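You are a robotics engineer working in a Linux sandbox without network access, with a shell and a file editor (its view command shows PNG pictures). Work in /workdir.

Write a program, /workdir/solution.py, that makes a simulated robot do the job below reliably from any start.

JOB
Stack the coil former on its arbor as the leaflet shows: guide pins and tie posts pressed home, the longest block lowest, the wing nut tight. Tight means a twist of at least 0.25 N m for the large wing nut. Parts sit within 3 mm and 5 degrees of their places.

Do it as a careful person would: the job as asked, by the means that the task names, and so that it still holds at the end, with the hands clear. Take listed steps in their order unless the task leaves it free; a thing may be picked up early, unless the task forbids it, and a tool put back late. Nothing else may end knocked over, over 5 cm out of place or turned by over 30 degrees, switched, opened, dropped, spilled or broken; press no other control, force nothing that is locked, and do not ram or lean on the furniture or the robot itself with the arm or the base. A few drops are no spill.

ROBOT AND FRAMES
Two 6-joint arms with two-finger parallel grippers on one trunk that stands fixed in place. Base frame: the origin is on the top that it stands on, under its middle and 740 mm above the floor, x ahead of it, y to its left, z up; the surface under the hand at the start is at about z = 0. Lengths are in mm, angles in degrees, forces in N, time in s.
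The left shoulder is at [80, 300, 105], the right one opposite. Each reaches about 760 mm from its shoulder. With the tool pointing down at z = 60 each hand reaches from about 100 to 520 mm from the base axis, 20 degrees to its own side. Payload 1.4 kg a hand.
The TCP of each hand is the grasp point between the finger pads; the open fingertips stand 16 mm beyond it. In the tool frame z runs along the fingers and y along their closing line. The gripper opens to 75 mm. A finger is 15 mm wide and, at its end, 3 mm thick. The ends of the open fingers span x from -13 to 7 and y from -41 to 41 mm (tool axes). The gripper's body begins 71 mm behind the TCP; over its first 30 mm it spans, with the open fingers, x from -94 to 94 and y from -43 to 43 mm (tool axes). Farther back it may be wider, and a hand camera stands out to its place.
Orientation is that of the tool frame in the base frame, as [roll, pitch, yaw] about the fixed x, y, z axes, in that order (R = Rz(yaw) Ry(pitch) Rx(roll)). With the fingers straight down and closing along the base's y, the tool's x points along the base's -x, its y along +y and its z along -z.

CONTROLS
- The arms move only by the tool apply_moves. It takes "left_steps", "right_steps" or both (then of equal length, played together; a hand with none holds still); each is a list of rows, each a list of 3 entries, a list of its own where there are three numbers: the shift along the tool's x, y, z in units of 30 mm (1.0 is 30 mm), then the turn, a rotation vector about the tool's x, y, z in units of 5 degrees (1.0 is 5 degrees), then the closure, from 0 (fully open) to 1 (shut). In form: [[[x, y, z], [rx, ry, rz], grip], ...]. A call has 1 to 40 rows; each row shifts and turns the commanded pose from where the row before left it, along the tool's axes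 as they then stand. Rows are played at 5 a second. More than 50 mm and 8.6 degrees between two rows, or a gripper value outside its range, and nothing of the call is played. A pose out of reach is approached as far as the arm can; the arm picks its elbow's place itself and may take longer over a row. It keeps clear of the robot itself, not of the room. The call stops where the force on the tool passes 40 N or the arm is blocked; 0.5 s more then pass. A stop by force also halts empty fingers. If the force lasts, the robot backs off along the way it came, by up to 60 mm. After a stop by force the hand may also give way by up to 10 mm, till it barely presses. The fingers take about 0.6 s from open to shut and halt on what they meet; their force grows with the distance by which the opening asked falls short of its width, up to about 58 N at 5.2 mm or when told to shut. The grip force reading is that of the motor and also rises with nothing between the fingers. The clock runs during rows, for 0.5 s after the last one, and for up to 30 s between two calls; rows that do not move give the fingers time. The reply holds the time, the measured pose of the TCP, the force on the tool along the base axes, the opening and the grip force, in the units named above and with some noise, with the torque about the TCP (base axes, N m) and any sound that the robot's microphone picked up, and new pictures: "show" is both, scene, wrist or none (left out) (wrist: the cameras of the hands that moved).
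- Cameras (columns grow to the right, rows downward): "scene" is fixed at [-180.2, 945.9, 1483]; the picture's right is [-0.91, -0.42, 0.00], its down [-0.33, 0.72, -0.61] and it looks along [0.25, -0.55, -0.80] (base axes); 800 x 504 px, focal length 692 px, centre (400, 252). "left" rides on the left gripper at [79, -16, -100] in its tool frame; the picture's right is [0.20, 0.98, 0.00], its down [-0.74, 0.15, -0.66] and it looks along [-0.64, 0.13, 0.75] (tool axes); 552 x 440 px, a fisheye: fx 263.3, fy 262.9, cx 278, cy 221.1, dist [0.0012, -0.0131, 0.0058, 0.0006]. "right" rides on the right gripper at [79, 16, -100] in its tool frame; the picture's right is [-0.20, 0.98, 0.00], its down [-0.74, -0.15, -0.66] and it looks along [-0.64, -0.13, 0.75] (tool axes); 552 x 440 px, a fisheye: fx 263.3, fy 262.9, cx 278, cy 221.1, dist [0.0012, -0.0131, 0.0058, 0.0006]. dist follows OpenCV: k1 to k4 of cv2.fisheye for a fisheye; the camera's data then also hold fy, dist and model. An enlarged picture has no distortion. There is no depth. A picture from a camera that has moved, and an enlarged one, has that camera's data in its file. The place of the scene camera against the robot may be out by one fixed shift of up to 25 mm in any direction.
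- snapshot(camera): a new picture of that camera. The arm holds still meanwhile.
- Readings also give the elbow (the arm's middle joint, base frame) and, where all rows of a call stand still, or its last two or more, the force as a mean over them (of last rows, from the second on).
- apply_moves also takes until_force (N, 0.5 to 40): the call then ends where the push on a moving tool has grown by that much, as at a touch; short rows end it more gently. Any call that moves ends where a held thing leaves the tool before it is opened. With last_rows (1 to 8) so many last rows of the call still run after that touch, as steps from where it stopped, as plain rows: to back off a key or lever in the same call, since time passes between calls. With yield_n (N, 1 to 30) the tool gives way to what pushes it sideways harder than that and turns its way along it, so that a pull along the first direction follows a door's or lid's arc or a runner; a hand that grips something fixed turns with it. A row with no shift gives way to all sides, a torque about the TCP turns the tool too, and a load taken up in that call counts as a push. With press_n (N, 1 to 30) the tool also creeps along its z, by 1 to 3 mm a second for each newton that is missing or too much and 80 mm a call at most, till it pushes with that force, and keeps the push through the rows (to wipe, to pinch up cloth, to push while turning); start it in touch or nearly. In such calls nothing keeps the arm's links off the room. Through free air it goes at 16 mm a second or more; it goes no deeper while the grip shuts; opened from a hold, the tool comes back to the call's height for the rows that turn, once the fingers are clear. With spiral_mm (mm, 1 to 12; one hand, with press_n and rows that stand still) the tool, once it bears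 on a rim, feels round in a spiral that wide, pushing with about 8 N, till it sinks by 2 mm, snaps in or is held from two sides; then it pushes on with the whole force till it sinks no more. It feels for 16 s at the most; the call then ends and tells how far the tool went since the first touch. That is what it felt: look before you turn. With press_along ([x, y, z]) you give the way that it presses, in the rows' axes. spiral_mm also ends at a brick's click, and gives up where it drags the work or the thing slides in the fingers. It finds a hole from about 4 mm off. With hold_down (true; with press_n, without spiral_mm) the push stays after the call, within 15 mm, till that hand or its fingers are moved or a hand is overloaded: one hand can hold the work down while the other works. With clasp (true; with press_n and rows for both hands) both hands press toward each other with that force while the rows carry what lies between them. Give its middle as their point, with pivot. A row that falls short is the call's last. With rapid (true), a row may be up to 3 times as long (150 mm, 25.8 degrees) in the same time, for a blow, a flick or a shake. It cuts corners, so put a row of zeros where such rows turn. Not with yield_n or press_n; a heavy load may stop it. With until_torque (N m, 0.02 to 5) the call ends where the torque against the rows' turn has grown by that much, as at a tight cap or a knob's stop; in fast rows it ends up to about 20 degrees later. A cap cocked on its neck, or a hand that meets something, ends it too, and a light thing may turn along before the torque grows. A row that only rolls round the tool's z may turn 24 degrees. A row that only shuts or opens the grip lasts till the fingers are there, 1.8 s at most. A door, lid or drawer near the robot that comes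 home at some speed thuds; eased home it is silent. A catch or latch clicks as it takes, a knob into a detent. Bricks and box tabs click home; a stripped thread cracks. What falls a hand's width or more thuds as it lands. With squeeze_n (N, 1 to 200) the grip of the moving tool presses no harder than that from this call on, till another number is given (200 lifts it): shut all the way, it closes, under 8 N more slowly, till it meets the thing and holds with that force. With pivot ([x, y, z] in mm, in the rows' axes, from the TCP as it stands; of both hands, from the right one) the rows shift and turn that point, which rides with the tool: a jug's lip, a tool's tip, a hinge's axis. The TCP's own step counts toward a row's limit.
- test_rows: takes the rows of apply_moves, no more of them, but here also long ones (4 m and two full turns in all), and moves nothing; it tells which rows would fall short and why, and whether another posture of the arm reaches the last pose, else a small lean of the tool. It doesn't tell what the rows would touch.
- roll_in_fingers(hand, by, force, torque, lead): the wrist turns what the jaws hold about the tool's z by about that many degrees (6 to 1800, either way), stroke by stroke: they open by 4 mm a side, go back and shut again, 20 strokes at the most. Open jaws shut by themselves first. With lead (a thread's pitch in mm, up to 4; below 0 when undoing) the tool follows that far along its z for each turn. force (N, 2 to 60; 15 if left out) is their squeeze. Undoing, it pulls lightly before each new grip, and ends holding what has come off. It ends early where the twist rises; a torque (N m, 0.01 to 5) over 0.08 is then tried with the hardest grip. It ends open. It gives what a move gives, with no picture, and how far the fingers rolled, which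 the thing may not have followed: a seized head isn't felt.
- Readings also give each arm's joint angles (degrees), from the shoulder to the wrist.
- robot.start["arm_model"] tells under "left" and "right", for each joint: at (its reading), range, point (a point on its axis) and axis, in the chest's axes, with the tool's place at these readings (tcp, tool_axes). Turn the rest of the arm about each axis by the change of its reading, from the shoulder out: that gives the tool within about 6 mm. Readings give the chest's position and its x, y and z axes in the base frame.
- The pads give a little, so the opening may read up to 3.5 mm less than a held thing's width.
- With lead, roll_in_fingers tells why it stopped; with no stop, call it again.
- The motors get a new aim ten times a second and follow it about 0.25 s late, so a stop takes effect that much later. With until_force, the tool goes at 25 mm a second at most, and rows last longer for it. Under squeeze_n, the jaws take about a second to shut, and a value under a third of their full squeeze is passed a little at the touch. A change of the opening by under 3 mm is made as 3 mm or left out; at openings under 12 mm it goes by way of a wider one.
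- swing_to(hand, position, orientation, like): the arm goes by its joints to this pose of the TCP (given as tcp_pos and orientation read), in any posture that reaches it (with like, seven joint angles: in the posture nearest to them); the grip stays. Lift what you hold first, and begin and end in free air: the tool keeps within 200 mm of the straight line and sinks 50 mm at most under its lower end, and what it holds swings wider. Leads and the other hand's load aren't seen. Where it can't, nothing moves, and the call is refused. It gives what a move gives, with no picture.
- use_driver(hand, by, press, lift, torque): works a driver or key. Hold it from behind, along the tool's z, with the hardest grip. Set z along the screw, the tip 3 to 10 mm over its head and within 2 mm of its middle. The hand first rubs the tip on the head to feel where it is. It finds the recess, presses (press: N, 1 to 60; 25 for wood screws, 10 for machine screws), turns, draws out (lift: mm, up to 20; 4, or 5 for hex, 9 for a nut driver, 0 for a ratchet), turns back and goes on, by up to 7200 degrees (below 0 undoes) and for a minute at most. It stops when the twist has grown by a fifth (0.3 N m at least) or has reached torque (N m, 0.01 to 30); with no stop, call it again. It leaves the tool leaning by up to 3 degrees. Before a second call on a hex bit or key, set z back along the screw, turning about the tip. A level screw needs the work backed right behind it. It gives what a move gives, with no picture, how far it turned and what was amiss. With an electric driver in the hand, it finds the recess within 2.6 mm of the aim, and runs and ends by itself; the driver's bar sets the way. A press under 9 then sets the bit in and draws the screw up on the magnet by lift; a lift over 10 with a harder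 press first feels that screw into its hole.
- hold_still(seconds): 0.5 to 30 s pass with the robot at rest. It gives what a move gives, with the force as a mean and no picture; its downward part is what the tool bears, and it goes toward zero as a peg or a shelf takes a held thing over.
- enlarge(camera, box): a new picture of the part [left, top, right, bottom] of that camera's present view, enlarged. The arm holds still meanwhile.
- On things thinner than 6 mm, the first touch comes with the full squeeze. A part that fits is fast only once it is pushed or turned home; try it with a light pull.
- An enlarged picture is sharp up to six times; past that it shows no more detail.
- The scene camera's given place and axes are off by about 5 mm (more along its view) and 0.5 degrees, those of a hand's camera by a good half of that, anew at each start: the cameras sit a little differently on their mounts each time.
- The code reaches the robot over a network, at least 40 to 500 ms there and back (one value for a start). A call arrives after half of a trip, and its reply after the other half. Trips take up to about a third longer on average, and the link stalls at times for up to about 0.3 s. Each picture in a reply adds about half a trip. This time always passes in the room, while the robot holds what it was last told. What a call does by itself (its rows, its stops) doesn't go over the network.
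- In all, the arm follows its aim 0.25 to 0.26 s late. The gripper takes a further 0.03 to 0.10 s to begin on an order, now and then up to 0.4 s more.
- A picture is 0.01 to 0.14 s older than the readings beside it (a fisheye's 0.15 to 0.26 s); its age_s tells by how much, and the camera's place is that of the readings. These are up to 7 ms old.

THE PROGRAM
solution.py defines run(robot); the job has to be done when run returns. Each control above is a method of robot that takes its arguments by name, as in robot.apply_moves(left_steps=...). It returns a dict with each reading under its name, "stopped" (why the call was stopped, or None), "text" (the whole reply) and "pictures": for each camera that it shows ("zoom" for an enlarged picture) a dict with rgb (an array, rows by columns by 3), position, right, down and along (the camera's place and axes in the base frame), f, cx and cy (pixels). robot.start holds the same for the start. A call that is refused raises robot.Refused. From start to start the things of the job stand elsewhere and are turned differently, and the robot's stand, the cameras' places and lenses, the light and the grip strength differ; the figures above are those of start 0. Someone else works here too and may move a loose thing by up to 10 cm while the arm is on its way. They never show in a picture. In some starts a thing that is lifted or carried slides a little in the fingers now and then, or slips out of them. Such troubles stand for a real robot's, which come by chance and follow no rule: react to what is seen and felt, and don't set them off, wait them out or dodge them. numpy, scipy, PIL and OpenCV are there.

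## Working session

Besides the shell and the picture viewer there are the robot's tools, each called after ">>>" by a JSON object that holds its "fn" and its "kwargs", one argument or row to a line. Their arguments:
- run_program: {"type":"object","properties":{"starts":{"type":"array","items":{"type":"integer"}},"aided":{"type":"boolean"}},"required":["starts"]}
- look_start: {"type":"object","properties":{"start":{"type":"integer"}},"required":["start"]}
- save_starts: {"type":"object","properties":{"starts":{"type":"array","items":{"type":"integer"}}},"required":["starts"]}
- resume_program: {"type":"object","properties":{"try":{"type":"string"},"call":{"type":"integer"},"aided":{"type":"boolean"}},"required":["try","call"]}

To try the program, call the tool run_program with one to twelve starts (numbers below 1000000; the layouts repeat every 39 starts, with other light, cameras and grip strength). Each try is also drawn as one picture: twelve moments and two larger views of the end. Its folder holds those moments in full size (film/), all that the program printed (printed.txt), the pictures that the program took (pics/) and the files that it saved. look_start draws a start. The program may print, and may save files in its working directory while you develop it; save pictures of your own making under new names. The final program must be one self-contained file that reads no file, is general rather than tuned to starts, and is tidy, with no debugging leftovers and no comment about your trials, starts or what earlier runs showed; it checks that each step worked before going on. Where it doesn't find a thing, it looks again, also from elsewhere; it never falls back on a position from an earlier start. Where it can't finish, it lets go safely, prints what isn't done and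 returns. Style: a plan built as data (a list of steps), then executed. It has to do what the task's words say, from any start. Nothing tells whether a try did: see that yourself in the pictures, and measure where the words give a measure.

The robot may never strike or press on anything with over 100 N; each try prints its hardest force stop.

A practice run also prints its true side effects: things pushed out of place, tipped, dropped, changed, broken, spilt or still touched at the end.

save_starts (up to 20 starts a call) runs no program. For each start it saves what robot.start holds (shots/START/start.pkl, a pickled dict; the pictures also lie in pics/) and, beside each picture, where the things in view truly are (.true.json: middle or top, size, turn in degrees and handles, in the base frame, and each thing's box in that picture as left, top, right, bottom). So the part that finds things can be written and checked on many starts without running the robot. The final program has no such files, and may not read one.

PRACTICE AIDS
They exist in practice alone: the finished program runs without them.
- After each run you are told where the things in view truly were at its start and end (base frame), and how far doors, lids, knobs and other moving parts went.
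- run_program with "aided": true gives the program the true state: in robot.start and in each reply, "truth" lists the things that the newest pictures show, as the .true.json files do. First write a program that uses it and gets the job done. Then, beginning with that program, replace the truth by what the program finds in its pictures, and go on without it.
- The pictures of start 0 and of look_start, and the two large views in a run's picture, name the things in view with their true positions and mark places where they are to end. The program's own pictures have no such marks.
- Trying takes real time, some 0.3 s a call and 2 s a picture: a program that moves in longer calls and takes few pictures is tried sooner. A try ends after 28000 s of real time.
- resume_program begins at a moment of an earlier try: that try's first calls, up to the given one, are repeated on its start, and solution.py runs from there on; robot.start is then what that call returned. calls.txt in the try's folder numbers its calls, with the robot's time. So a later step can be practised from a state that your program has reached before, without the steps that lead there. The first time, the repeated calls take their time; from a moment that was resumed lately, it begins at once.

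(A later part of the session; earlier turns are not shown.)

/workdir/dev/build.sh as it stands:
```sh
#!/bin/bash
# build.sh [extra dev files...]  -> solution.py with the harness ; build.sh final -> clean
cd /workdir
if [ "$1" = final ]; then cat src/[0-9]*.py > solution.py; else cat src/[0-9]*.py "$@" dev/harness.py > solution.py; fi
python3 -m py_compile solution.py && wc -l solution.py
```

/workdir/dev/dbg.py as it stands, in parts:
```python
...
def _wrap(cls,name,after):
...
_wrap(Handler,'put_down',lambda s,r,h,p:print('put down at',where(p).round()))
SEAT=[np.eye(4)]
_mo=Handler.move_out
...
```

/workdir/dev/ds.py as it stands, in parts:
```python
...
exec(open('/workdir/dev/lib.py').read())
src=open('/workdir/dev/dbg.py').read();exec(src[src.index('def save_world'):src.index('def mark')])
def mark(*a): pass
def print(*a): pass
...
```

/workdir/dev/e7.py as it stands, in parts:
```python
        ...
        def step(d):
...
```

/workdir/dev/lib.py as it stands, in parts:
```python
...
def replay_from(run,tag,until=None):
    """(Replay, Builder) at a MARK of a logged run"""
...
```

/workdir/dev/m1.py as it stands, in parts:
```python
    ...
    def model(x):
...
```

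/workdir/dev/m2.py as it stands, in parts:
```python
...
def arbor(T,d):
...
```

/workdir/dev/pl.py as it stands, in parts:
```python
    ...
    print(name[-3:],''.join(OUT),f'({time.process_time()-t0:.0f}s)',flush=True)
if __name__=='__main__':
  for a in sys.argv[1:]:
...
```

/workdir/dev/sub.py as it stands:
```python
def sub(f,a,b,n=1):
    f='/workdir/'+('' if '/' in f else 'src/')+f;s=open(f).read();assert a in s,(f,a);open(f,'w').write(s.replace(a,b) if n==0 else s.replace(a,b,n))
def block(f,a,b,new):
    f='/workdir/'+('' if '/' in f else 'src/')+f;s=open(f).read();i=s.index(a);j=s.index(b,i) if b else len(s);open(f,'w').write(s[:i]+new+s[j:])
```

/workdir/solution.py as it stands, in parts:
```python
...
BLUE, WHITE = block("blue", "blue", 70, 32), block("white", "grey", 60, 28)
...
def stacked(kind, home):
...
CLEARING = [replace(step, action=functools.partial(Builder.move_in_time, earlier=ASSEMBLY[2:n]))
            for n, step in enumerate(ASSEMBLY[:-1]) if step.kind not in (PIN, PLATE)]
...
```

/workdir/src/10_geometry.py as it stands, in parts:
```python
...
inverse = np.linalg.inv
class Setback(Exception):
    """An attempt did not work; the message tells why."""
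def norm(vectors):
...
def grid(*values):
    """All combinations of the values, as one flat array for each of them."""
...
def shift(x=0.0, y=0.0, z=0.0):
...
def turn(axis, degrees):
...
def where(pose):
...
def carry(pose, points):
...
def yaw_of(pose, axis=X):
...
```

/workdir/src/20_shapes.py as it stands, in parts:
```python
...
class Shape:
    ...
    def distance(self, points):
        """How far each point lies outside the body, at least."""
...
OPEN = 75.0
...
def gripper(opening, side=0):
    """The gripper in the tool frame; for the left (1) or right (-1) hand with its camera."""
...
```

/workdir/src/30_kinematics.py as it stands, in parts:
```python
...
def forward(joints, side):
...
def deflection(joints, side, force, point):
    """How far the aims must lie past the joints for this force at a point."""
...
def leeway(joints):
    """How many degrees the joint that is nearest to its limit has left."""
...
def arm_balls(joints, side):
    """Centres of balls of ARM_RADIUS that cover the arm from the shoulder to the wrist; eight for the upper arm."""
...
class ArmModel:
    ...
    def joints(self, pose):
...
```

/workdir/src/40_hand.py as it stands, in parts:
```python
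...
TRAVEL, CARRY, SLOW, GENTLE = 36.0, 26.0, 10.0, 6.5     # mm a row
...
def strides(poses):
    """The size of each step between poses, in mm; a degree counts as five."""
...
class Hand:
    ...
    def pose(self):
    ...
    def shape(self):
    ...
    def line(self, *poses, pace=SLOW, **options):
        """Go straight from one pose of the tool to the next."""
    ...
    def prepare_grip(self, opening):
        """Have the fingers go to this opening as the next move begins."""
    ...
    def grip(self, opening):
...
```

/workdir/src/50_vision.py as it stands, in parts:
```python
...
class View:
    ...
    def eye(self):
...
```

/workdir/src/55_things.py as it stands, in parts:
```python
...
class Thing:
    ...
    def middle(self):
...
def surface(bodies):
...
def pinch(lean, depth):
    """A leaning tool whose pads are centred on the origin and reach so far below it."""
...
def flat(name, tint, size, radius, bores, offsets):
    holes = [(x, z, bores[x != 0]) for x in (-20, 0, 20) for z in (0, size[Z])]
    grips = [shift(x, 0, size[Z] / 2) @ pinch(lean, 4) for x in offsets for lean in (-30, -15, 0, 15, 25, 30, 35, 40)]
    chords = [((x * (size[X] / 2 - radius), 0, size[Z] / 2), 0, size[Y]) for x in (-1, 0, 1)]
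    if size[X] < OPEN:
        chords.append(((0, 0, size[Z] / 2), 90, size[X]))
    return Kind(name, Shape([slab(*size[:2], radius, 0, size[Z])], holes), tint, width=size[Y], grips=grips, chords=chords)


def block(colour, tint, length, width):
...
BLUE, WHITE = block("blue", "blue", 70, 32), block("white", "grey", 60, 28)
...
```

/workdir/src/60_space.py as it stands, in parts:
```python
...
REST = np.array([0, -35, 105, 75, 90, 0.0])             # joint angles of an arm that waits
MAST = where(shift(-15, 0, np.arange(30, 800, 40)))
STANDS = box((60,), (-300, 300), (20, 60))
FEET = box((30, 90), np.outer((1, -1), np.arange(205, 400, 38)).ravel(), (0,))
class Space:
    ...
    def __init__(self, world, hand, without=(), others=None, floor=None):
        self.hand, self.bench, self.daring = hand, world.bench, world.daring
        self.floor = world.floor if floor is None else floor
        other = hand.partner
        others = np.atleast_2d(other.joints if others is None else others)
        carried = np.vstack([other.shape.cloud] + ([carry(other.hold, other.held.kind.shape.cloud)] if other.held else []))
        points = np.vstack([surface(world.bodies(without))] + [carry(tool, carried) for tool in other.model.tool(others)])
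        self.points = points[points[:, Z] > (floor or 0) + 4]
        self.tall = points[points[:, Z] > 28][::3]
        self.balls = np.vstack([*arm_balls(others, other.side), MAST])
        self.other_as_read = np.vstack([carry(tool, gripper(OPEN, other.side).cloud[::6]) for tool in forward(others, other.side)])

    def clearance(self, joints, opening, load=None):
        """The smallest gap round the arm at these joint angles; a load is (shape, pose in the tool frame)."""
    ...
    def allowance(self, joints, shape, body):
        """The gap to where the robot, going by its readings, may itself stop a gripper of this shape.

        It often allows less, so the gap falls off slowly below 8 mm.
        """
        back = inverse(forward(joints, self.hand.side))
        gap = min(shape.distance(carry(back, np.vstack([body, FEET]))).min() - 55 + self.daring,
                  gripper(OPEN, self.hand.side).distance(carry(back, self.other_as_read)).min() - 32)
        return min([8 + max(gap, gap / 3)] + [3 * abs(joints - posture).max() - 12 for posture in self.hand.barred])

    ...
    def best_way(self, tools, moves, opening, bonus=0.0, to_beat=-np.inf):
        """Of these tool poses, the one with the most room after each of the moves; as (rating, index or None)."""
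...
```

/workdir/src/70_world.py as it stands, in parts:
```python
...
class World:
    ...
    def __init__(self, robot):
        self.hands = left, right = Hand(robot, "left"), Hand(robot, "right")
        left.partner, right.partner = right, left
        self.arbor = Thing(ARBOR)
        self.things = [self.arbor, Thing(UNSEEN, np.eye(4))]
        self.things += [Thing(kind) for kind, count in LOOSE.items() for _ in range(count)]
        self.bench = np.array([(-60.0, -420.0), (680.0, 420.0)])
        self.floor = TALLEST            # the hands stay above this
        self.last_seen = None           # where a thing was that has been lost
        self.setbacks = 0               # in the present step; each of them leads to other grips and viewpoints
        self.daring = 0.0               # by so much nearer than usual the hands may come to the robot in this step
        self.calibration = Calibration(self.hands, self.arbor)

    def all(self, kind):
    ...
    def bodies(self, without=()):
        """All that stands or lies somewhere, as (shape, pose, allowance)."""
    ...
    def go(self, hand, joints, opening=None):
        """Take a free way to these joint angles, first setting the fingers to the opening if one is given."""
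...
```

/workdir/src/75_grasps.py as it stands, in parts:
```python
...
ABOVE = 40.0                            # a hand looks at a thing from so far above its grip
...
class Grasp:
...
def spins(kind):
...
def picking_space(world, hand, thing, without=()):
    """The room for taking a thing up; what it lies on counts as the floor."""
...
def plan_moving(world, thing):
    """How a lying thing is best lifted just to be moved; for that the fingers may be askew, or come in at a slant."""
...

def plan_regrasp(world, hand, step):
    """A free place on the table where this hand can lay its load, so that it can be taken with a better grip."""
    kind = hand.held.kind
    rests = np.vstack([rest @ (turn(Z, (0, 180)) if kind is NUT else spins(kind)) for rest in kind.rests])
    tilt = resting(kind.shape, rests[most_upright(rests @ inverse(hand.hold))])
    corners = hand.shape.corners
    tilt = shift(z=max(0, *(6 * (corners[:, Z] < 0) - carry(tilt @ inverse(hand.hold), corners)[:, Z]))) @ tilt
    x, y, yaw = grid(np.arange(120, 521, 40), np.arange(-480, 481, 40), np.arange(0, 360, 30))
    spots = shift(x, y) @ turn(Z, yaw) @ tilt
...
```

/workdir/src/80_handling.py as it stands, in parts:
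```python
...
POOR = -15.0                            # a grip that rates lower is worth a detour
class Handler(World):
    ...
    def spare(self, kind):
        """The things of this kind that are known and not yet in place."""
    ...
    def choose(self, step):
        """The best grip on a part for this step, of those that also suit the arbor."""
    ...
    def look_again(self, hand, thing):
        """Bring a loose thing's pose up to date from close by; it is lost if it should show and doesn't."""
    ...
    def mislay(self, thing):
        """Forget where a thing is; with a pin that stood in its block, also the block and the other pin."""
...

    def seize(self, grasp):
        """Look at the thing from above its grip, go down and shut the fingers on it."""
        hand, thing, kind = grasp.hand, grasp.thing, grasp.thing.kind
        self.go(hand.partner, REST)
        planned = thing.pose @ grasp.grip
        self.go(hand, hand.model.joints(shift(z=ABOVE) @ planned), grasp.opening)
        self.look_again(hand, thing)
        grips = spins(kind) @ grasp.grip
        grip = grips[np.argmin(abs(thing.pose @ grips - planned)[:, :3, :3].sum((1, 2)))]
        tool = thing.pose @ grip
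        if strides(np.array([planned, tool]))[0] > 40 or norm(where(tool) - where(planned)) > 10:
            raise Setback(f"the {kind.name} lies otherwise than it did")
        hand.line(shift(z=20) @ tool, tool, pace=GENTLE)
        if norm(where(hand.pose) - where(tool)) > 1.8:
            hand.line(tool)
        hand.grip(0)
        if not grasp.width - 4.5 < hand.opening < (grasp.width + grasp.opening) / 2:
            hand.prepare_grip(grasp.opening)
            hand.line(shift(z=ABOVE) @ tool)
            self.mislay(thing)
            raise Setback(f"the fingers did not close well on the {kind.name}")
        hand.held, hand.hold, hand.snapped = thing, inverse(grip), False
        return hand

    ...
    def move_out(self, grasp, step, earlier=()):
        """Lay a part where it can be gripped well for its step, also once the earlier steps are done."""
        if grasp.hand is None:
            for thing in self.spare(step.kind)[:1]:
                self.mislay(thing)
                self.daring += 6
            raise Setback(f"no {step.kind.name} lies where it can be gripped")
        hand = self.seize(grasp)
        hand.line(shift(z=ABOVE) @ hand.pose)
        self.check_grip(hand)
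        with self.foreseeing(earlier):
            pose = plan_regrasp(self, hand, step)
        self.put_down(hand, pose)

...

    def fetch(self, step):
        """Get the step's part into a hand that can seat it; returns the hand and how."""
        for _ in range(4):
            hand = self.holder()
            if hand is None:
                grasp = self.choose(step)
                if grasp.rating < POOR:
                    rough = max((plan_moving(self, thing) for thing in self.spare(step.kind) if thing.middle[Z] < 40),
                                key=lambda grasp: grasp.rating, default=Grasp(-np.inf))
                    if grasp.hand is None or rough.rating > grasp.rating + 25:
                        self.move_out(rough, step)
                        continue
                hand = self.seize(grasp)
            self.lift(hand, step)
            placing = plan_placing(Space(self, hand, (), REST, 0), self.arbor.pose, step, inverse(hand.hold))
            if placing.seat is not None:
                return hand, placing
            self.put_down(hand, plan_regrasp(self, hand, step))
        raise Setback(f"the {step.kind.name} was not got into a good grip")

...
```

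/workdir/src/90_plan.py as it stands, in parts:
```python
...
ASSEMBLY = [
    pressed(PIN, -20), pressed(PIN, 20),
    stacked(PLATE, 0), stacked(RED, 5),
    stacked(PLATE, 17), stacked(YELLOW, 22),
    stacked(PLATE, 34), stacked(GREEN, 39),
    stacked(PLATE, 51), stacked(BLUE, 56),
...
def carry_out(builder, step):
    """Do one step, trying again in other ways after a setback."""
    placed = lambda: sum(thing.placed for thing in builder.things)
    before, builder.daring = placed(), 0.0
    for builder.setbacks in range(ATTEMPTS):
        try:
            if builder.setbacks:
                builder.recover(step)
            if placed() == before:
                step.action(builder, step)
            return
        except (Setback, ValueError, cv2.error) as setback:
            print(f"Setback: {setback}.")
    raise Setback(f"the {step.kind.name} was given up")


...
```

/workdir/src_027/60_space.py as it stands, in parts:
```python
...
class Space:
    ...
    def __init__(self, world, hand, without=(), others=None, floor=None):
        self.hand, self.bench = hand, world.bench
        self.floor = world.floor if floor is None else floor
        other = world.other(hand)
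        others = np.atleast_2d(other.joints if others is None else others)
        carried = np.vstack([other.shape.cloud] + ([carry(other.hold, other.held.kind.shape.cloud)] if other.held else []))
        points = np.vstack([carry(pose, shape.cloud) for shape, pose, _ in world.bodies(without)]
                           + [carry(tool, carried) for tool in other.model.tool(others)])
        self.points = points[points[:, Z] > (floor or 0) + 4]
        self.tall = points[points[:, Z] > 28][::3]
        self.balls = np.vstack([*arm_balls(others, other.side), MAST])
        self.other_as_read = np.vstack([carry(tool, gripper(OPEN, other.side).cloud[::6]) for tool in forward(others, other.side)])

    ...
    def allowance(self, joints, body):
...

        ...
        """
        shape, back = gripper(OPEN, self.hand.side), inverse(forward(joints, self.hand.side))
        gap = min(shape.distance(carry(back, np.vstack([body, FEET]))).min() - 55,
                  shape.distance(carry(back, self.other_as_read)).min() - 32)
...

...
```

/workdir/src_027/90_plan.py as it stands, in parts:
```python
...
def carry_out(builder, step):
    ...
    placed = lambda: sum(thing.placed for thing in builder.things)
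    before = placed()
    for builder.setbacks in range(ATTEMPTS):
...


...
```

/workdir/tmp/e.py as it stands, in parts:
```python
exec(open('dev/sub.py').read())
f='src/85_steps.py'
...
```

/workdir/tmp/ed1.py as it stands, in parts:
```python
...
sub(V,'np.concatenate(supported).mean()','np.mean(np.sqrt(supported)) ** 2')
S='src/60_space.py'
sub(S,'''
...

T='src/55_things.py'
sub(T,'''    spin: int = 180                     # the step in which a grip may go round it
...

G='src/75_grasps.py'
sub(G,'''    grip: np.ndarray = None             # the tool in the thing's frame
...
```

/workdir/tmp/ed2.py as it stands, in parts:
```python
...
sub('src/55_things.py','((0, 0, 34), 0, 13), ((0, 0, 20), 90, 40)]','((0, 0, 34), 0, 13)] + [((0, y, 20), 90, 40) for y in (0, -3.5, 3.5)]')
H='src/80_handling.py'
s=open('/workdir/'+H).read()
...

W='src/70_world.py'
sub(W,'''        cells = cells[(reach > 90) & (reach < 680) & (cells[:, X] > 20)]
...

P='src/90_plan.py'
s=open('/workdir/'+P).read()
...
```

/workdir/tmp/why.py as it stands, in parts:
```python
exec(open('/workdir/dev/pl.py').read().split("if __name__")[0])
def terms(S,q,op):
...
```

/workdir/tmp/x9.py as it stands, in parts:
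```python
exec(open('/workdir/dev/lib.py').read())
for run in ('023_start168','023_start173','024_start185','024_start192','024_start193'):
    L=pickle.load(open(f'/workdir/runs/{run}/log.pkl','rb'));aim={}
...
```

```bash
cd /workdir && export OMP_NUM_THREADS=1 && cat > tmp/x7.py <<'EOF'
exec(open('/workdir/dev/pl.py').read().split("if __name")[0])
W=replay_from('024_start193',0)[1]
for h in W.hands: h.joints=REST.astype(float)
t=W.all(BLUE)[0]
for h in W.hands:
  S=picking_space(W,h,t)
  for half in (0,180):
    for lean in range(-45,61,15):
      for skew in (-15,0,15):
        T=shift(*t.middle)@turn(Z,yaw_of(t.pose)+90+half+skew)@pinch(lean,4)
        Q=h.model.joints(shift(z=np.array([0,40]))@T)
        if leeway(Q).min()<3: continue
        o=[]
        for q in Q:
            b=inverse(forward(q,h.side));g=gripper(75,h.side)
            o.append(np.round([S.clearance(q,75),g.distance(carry(b,FEET)).min(),g.distance(carry(b,np.vstack([STANDS,arm_balls(q,h.side)[:8]]))).min(),g.distance(carry(b,MAST)).min()],1))
        print(h.name,half,lean,skew,*o)
EOF
python3 tmp/x7.py
```

```text
left 180 15 -15 [-15.9  37.6  60.4  85.7] [-16.4  57.6  96.   85.6]
left 180 15 0 [-16.4  39.6  59.3  65.9] [-16.9  59.6  95.1  65.9]
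left 180 15 15 [-16.8  31.9  53.5  44.7] [-17.3  46.4  89.4  44. ]
left 180 30 -15 [-7.9 37.7 96.1 72.2] [ -6.5  55.7 126.6  71.7]
left 180 30 0 [-16.2  39.8  94.7  64.9] [-14.9  55.2 125.1  64.4]
left 180 30 15 [-25.   32.3  86.8  22.6] [-23.6  47.3 117.   22.1]
left 180 45 -15 [  1.5  35.6 128.5  66.1] [  2.9  55.2 135.3  65.7]
left 180 45 0 [-15.2  37.7 126.5  60.1] [-15.7  54.9 133.4  59.7]
left 180 45 15 [-33.5  32.  116.8  21.4] [-34.2  43.8 121.7  21.6]
left 180 60 -15 [-33.   31.2 129.9  69.1] [  6.3  50.  123.   68. ]
left 180 60 0 [-33.   33.4 127.5  53.1] [-15.2  49.8 120.5  52.5]
left 180 60 15 [-44.3  30.8 117.4  34.6] [-44.4  36.4 110.2  21.3]
right 0 -45 -15 [-12.   15.   56.8  56.9] [ 2.9 43.9 51.3 49.8]
right 0 -45 0 [-32.2  18.3  57.6  35.5] [-32.7  46.6  52.   35.6]
right 0 -45 15 [-74.3   9.9  52.6  16.3] [-73.6  38.9  47.4  16.7]
right 0 -30 -15 [-0.8 28.5 56.9 50.7] [-0.9 50.4 51.5 50.7]
right 0 -30 0 [-30.9  32.4  58.   31.6] [-30.9  52.3  52.5  31.6]
right 0 -30 15 [-65.2  22.4  52.2  31.8] [-64.9  46.9  47.3  32.3]
right 0 -15 -15 [-13.5  35.2  38.3  49.5] [-10.7  46.7  39.1  49.6]
right 0 -15 0 [-13.4  38.1  39.6  36.7] [-10.7  47.5  40.4  37.2]
right 0 -15 15 [-25.   28.4  32.4  49.4] [-24.5  44.8  33.6  50. ]
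right 0 0 -15 [-28.   36.3  22.3  49.6] [-23.8  40.5  27.4  49.7]
right 0 0 0 [-35.9  40.6  16.7  64.3] [-23.5  44.8  28.8  64.9]
right 0 0 15 [-31.   29.2  11.8  77.7] [-28.   37.8  21.4  78.2]
right 0 15 -15 [-41.5  36.9   8.6  64.5] [-28.9  51.   21.8  65. ]
right 0 15 0 [-51.7  41.   -0.7  74.1] [-39.9  55.1   6.1  74.7]
right 0 15 15 [-32.8  29.8  10.7  87.2] [-30.7  44.   11.1  87.7]
right 0 30 -15 [-42.7  35.6   7.   72.6] [-39.1  57.2   6.4  72.9]
right 0 30 0 [-58.2  39.2  -7.   90.9] [-44.1  60.9  -5.2  91.4]
right 0 30 15 [-26.3  28.6  18.9 103.3] [-36.1  50.1   8.8 103.7]
right 0 45 15 [-26.4  15.5  19.5 125.5] [-30.1  43.3  15.6 125.7]
```

```bash
cd /workdir && export OMP_NUM_THREADS=1 && cat > tmp/ed.py <<'EOF'
exec(open('dev/sub.py').read())
sub('55_things.py','''    if size[X] < OPEN:
        chords.append(((0, 0, size[Z] / 2), 90, size[X]))
''','')
sub('70_world.py','''        self.daring = 0.0               # by so much nearer than usual the hands may come to the robot in this step
''','')
sub('60_space.py','self.hand, self.bench, self.daring = hand, world.bench, world.daring','self.hand, self.bench = hand, world.bench')
sub('60_space.py','.min() - 55 + self.daring,','.min() - 55,')
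sub('90_plan.py','before, builder.daring = placed(), 0.0','before = placed()')
sub('75_grasps.py','''def plan_regrasp(''','''def plan_dragging(world, thing):
    """How shut fingertips best press on a lying thing, and the motion that draws it into the open."""
    others = np.vstack([surface(world.bodies([thing])), FEET, MAST])
    corners = carry(thing.pose, thing.kind.shape.corners)
    move = max(shift(*DRAG * turn(Z, np.arange(0, 360, 20))[:, :2, X].T), key=lambda move: (
        cdist(carry(move, corners), others).min() - 0.3 * norm(carry(move, thing.middle) - where(world.arbor.pose))))
    heading, lean, roll = grid(np.arange(0, 360, 15), range(-45, 61, 15), (-15, 0, 15))
    tools = (shift(*thing.middle[:2], corners[:, Z].max()) @ turn(Z, heading) @ turn(X, roll)
             @ [pinch(each, 1) for each in lean])
    bonus = np.random.default_rng(world.setbacks).uniform(0, 3 * world.setbacks, len(tools)) - abs(roll) / 3
    best = Grasp(-np.inf)
    for hand in world.hands:
        moves = np.array([np.eye(4), move, shift(z=ABOVE), shift(z=ABOVE) @ move])
        rating, n = picking_space(world, hand, thing, [thing]).best_way(tools, moves, 0, bonus, best.rating)
        if n is not None:
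            best = Grasp(rating, hand, thing, inverse(thing.pose) @ tools[n], 0, 20)
    return best, move


def plan_regrasp(''')
sub('75_grasps.py','''above its grip
''','''above its grip
DRAG = 45.0                             # a thing that cannot be gripped where it lies is drawn away by so much
''')
block('80_handling.py','    def seize(','        if norm(where(hand.pose) - where(tool)) > 1.8','''    def hover(self, grasp):
        """Look at the thing from above its grip; returns the tool's pose for the grip."""
        hand, thing, kind = grasp.hand, grasp.thing, grasp.thing.kind
        self.go(hand.partner, REST)
        planned = thing.pose @ grasp.grip
        self.go(hand, hand.model.joints(shift(z=ABOVE) @ planned), grasp.opening)
        self.look_again(hand, thing)
        tools = thing.pose @ spins(kind) @ grasp.grip
        tool = tools[np.argmin(abs(tools - planned)[:, :3, :3].sum((1, 2)))]
        if strides(np.array([planned, tool]))[0] > 40 or norm(where(tool) - where(planned)) > 10:
            raise Setback(f"the {kind.name} lies otherwise than it did")
        return tool

    def drag_out(self, things):
        """Press the shut fingertips on one of these things, none of which can be gripped, and draw it into the open."""
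        grasp, move = max((plan_dragging(self, thing) for thing in things), key=lambda way: way[0].rating)
        if grasp.hand is None:
            self.mislay(things[0])
            raise Setback(f"no {things[0].kind.name} lies within reach")
        hand, tool = grasp.hand, self.hover(grasp)
        hand.prepare_grip(0)
        hand.line(shift(z=20) @ tool, tool, pace=GENTLE, free=False)
        push = deflection(hand.joints, hand.side, (0, 0, -5), where(tool))
        hand.line(move @ tool, pace=GENTLE, free=False, strain=push)
        grasp.thing.pose = move @ grasp.thing.pose
        hand.line(shift(z=ABOVE) @ move @ tool, free=False)
        hand.grip(grasp.opening)
        self.look_again(hand, grasp.thing)

    def seize(self, grasp):
        """Go down to the thing and shut the fingers on it."""
        hand, thing, tool = grasp.hand, grasp.thing, self.hover(grasp)
        hand.line(shift(z=20) @ tool, tool, pace=GENTLE)
''')
sub('80_handling.py','''close well on the {kind.name}")
        hand.held, hand.hold, hand.snapped = thing, inverse(grip), False''','''close well on the {thing.kind.name}")
        hand.held, hand.hold, hand.snapped = thing, inverse(tool) @ thing.pose, False''')
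sub('80_handling.py','''        if grasp.hand is None:
            for thing in self.spare(step.kind)[:1]:
                self.mislay(thing)
                self.daring += 6
            raise Setback(f"no {step.kind.name} lies where it can be gripped")
''','')
block('80_handling.py','''                grasp = self.choose(step)
                if grasp.rating < POOR''','                hand = self.seize(grasp)\n            self.lift','''                grasp = self.choose(step)
                if grasp.rating < POOR and self.make_room(step, grasp):
                    continue
''')
sub('80_handling.py','''    def fetch(self''','''    def make_room(self, step, grasp):
        """Move a part for this step into the open if that is much easier than this grasp; returns whether it was."""
        lying = [thing for thing in self.spare(step.kind) if thing.middle[Z] < 40]
        rough = max((plan_moving(self, thing) for thing in lying), key=lambda way: way.rating, default=grasp)
        if rough.rating > grasp.rating + 25:
            self.move_out(rough, step)
        elif grasp.hand is None and lying:
            self.drag_out(lying)
        else:
            return False
        return True

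    def fetch(self''')
sub('80_handling.py','''        hand, thing, kind = grasp.hand, grasp.thing, grasp.thing.kind
        self.go(hand.partner, REST)''','''        if grasp.hand is None:
            raise Setback("the part does not lie where it can be gripped")
        hand, thing, kind = grasp.hand, grasp.thing, grasp.thing.kind
        self.go(hand.partner, REST)''')
EOF
python3 tmp/ed.py; cat > tmp/x7.py <<'EOF'
exec(open('/workdir/dev/pl.py').read().split("if __name")[0])
W=replay_from('024_start193',0)[1]
for h in W.hands: h.joints=REST.astype(float)
t=W.all(BLUE)[0]
for W.setbacks in range(3):
    t0=time.time();g,m=plan_dragging(W,t);T=forward(g.hand.model.joints(t.pose@g.grip),g.hand.side)
    print(round(g.rating),g.hand.name,where(m).round(),T.round(2),'feet',gripper(0,g.hand.side).distance(carry(inverse(T),FEET)).min().round(),time.time()-t0)
t.pose=m@t.pose;W.setbacks=0;print(W.choose(ASSEMBLY[9]).rating)
EOF
python3 tmp/x7.py
```

```text
12 right [-8. 44.  0.] [[  -0.85   -0.52    0.01   69.21]
 [  -0.52    0.85    0.04 -154.97]
 [  -0.03    0.03   -1.     25.12]
 [   0.      0.      0.      1.  ]] feet 52.0 1.1612906455993652
15 right [-8. 44.  0.] [[  -0.85   -0.52    0.01   69.21]
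 [  -0.52    0.85    0.04 -154.97]
 [  -0.03    0.03   -1.     25.12]
 [   0.      0.      0.      1.  ]] feet 52.0 0.7567644119262695
14 right [-8. 44.  0.] [[  -0.85   -0.52    0.01   69.21]
 [  -0.52    0.85    0.04 -154.97]
 [  -0.03    0.03   -1.     25.12]
 [   0.      0.      0.      1.  ]] feet 52.0 0.7633845806121826
16.7198118274368
```

```bash
cd /workdir && export OMP_NUM_THREADS=1 && cat > tmp/cut.py <<'EOF'

WALL_LIMIT=2700
PLAN=ASSEMBLY[:2]+CLEARING+[ASSEMBLY[2],stacked(BLUE,5),stacked(WHITE,17)]+ASSEMBLY[13:]
ASSEMBLY[3:5]=PLAN[-6:-4]
EOF
python3 - <<'EOF'
s=open('/workdir/dev/dbg.py').read()
if 'drag_out' not in s:
    s=s.replace("SEAT=[np.eye(4)]","_wrap(Handler,'drag_out',lambda s,r,t:print('dragged',t[0].kind.name))\nSEAT=[np.eye(4)]")
    open('/workdir/dev/dbg.py','w').write(s)
EOF
dev/build.sh dev/dbg.py tmp/cut.py; python3 -m pyflakes solution.py 2>&1 | head; rm -f tmp/STOP; cp -r src src_029
```

```text
2321 solution.py
python3.13: No module named pyflakes
```

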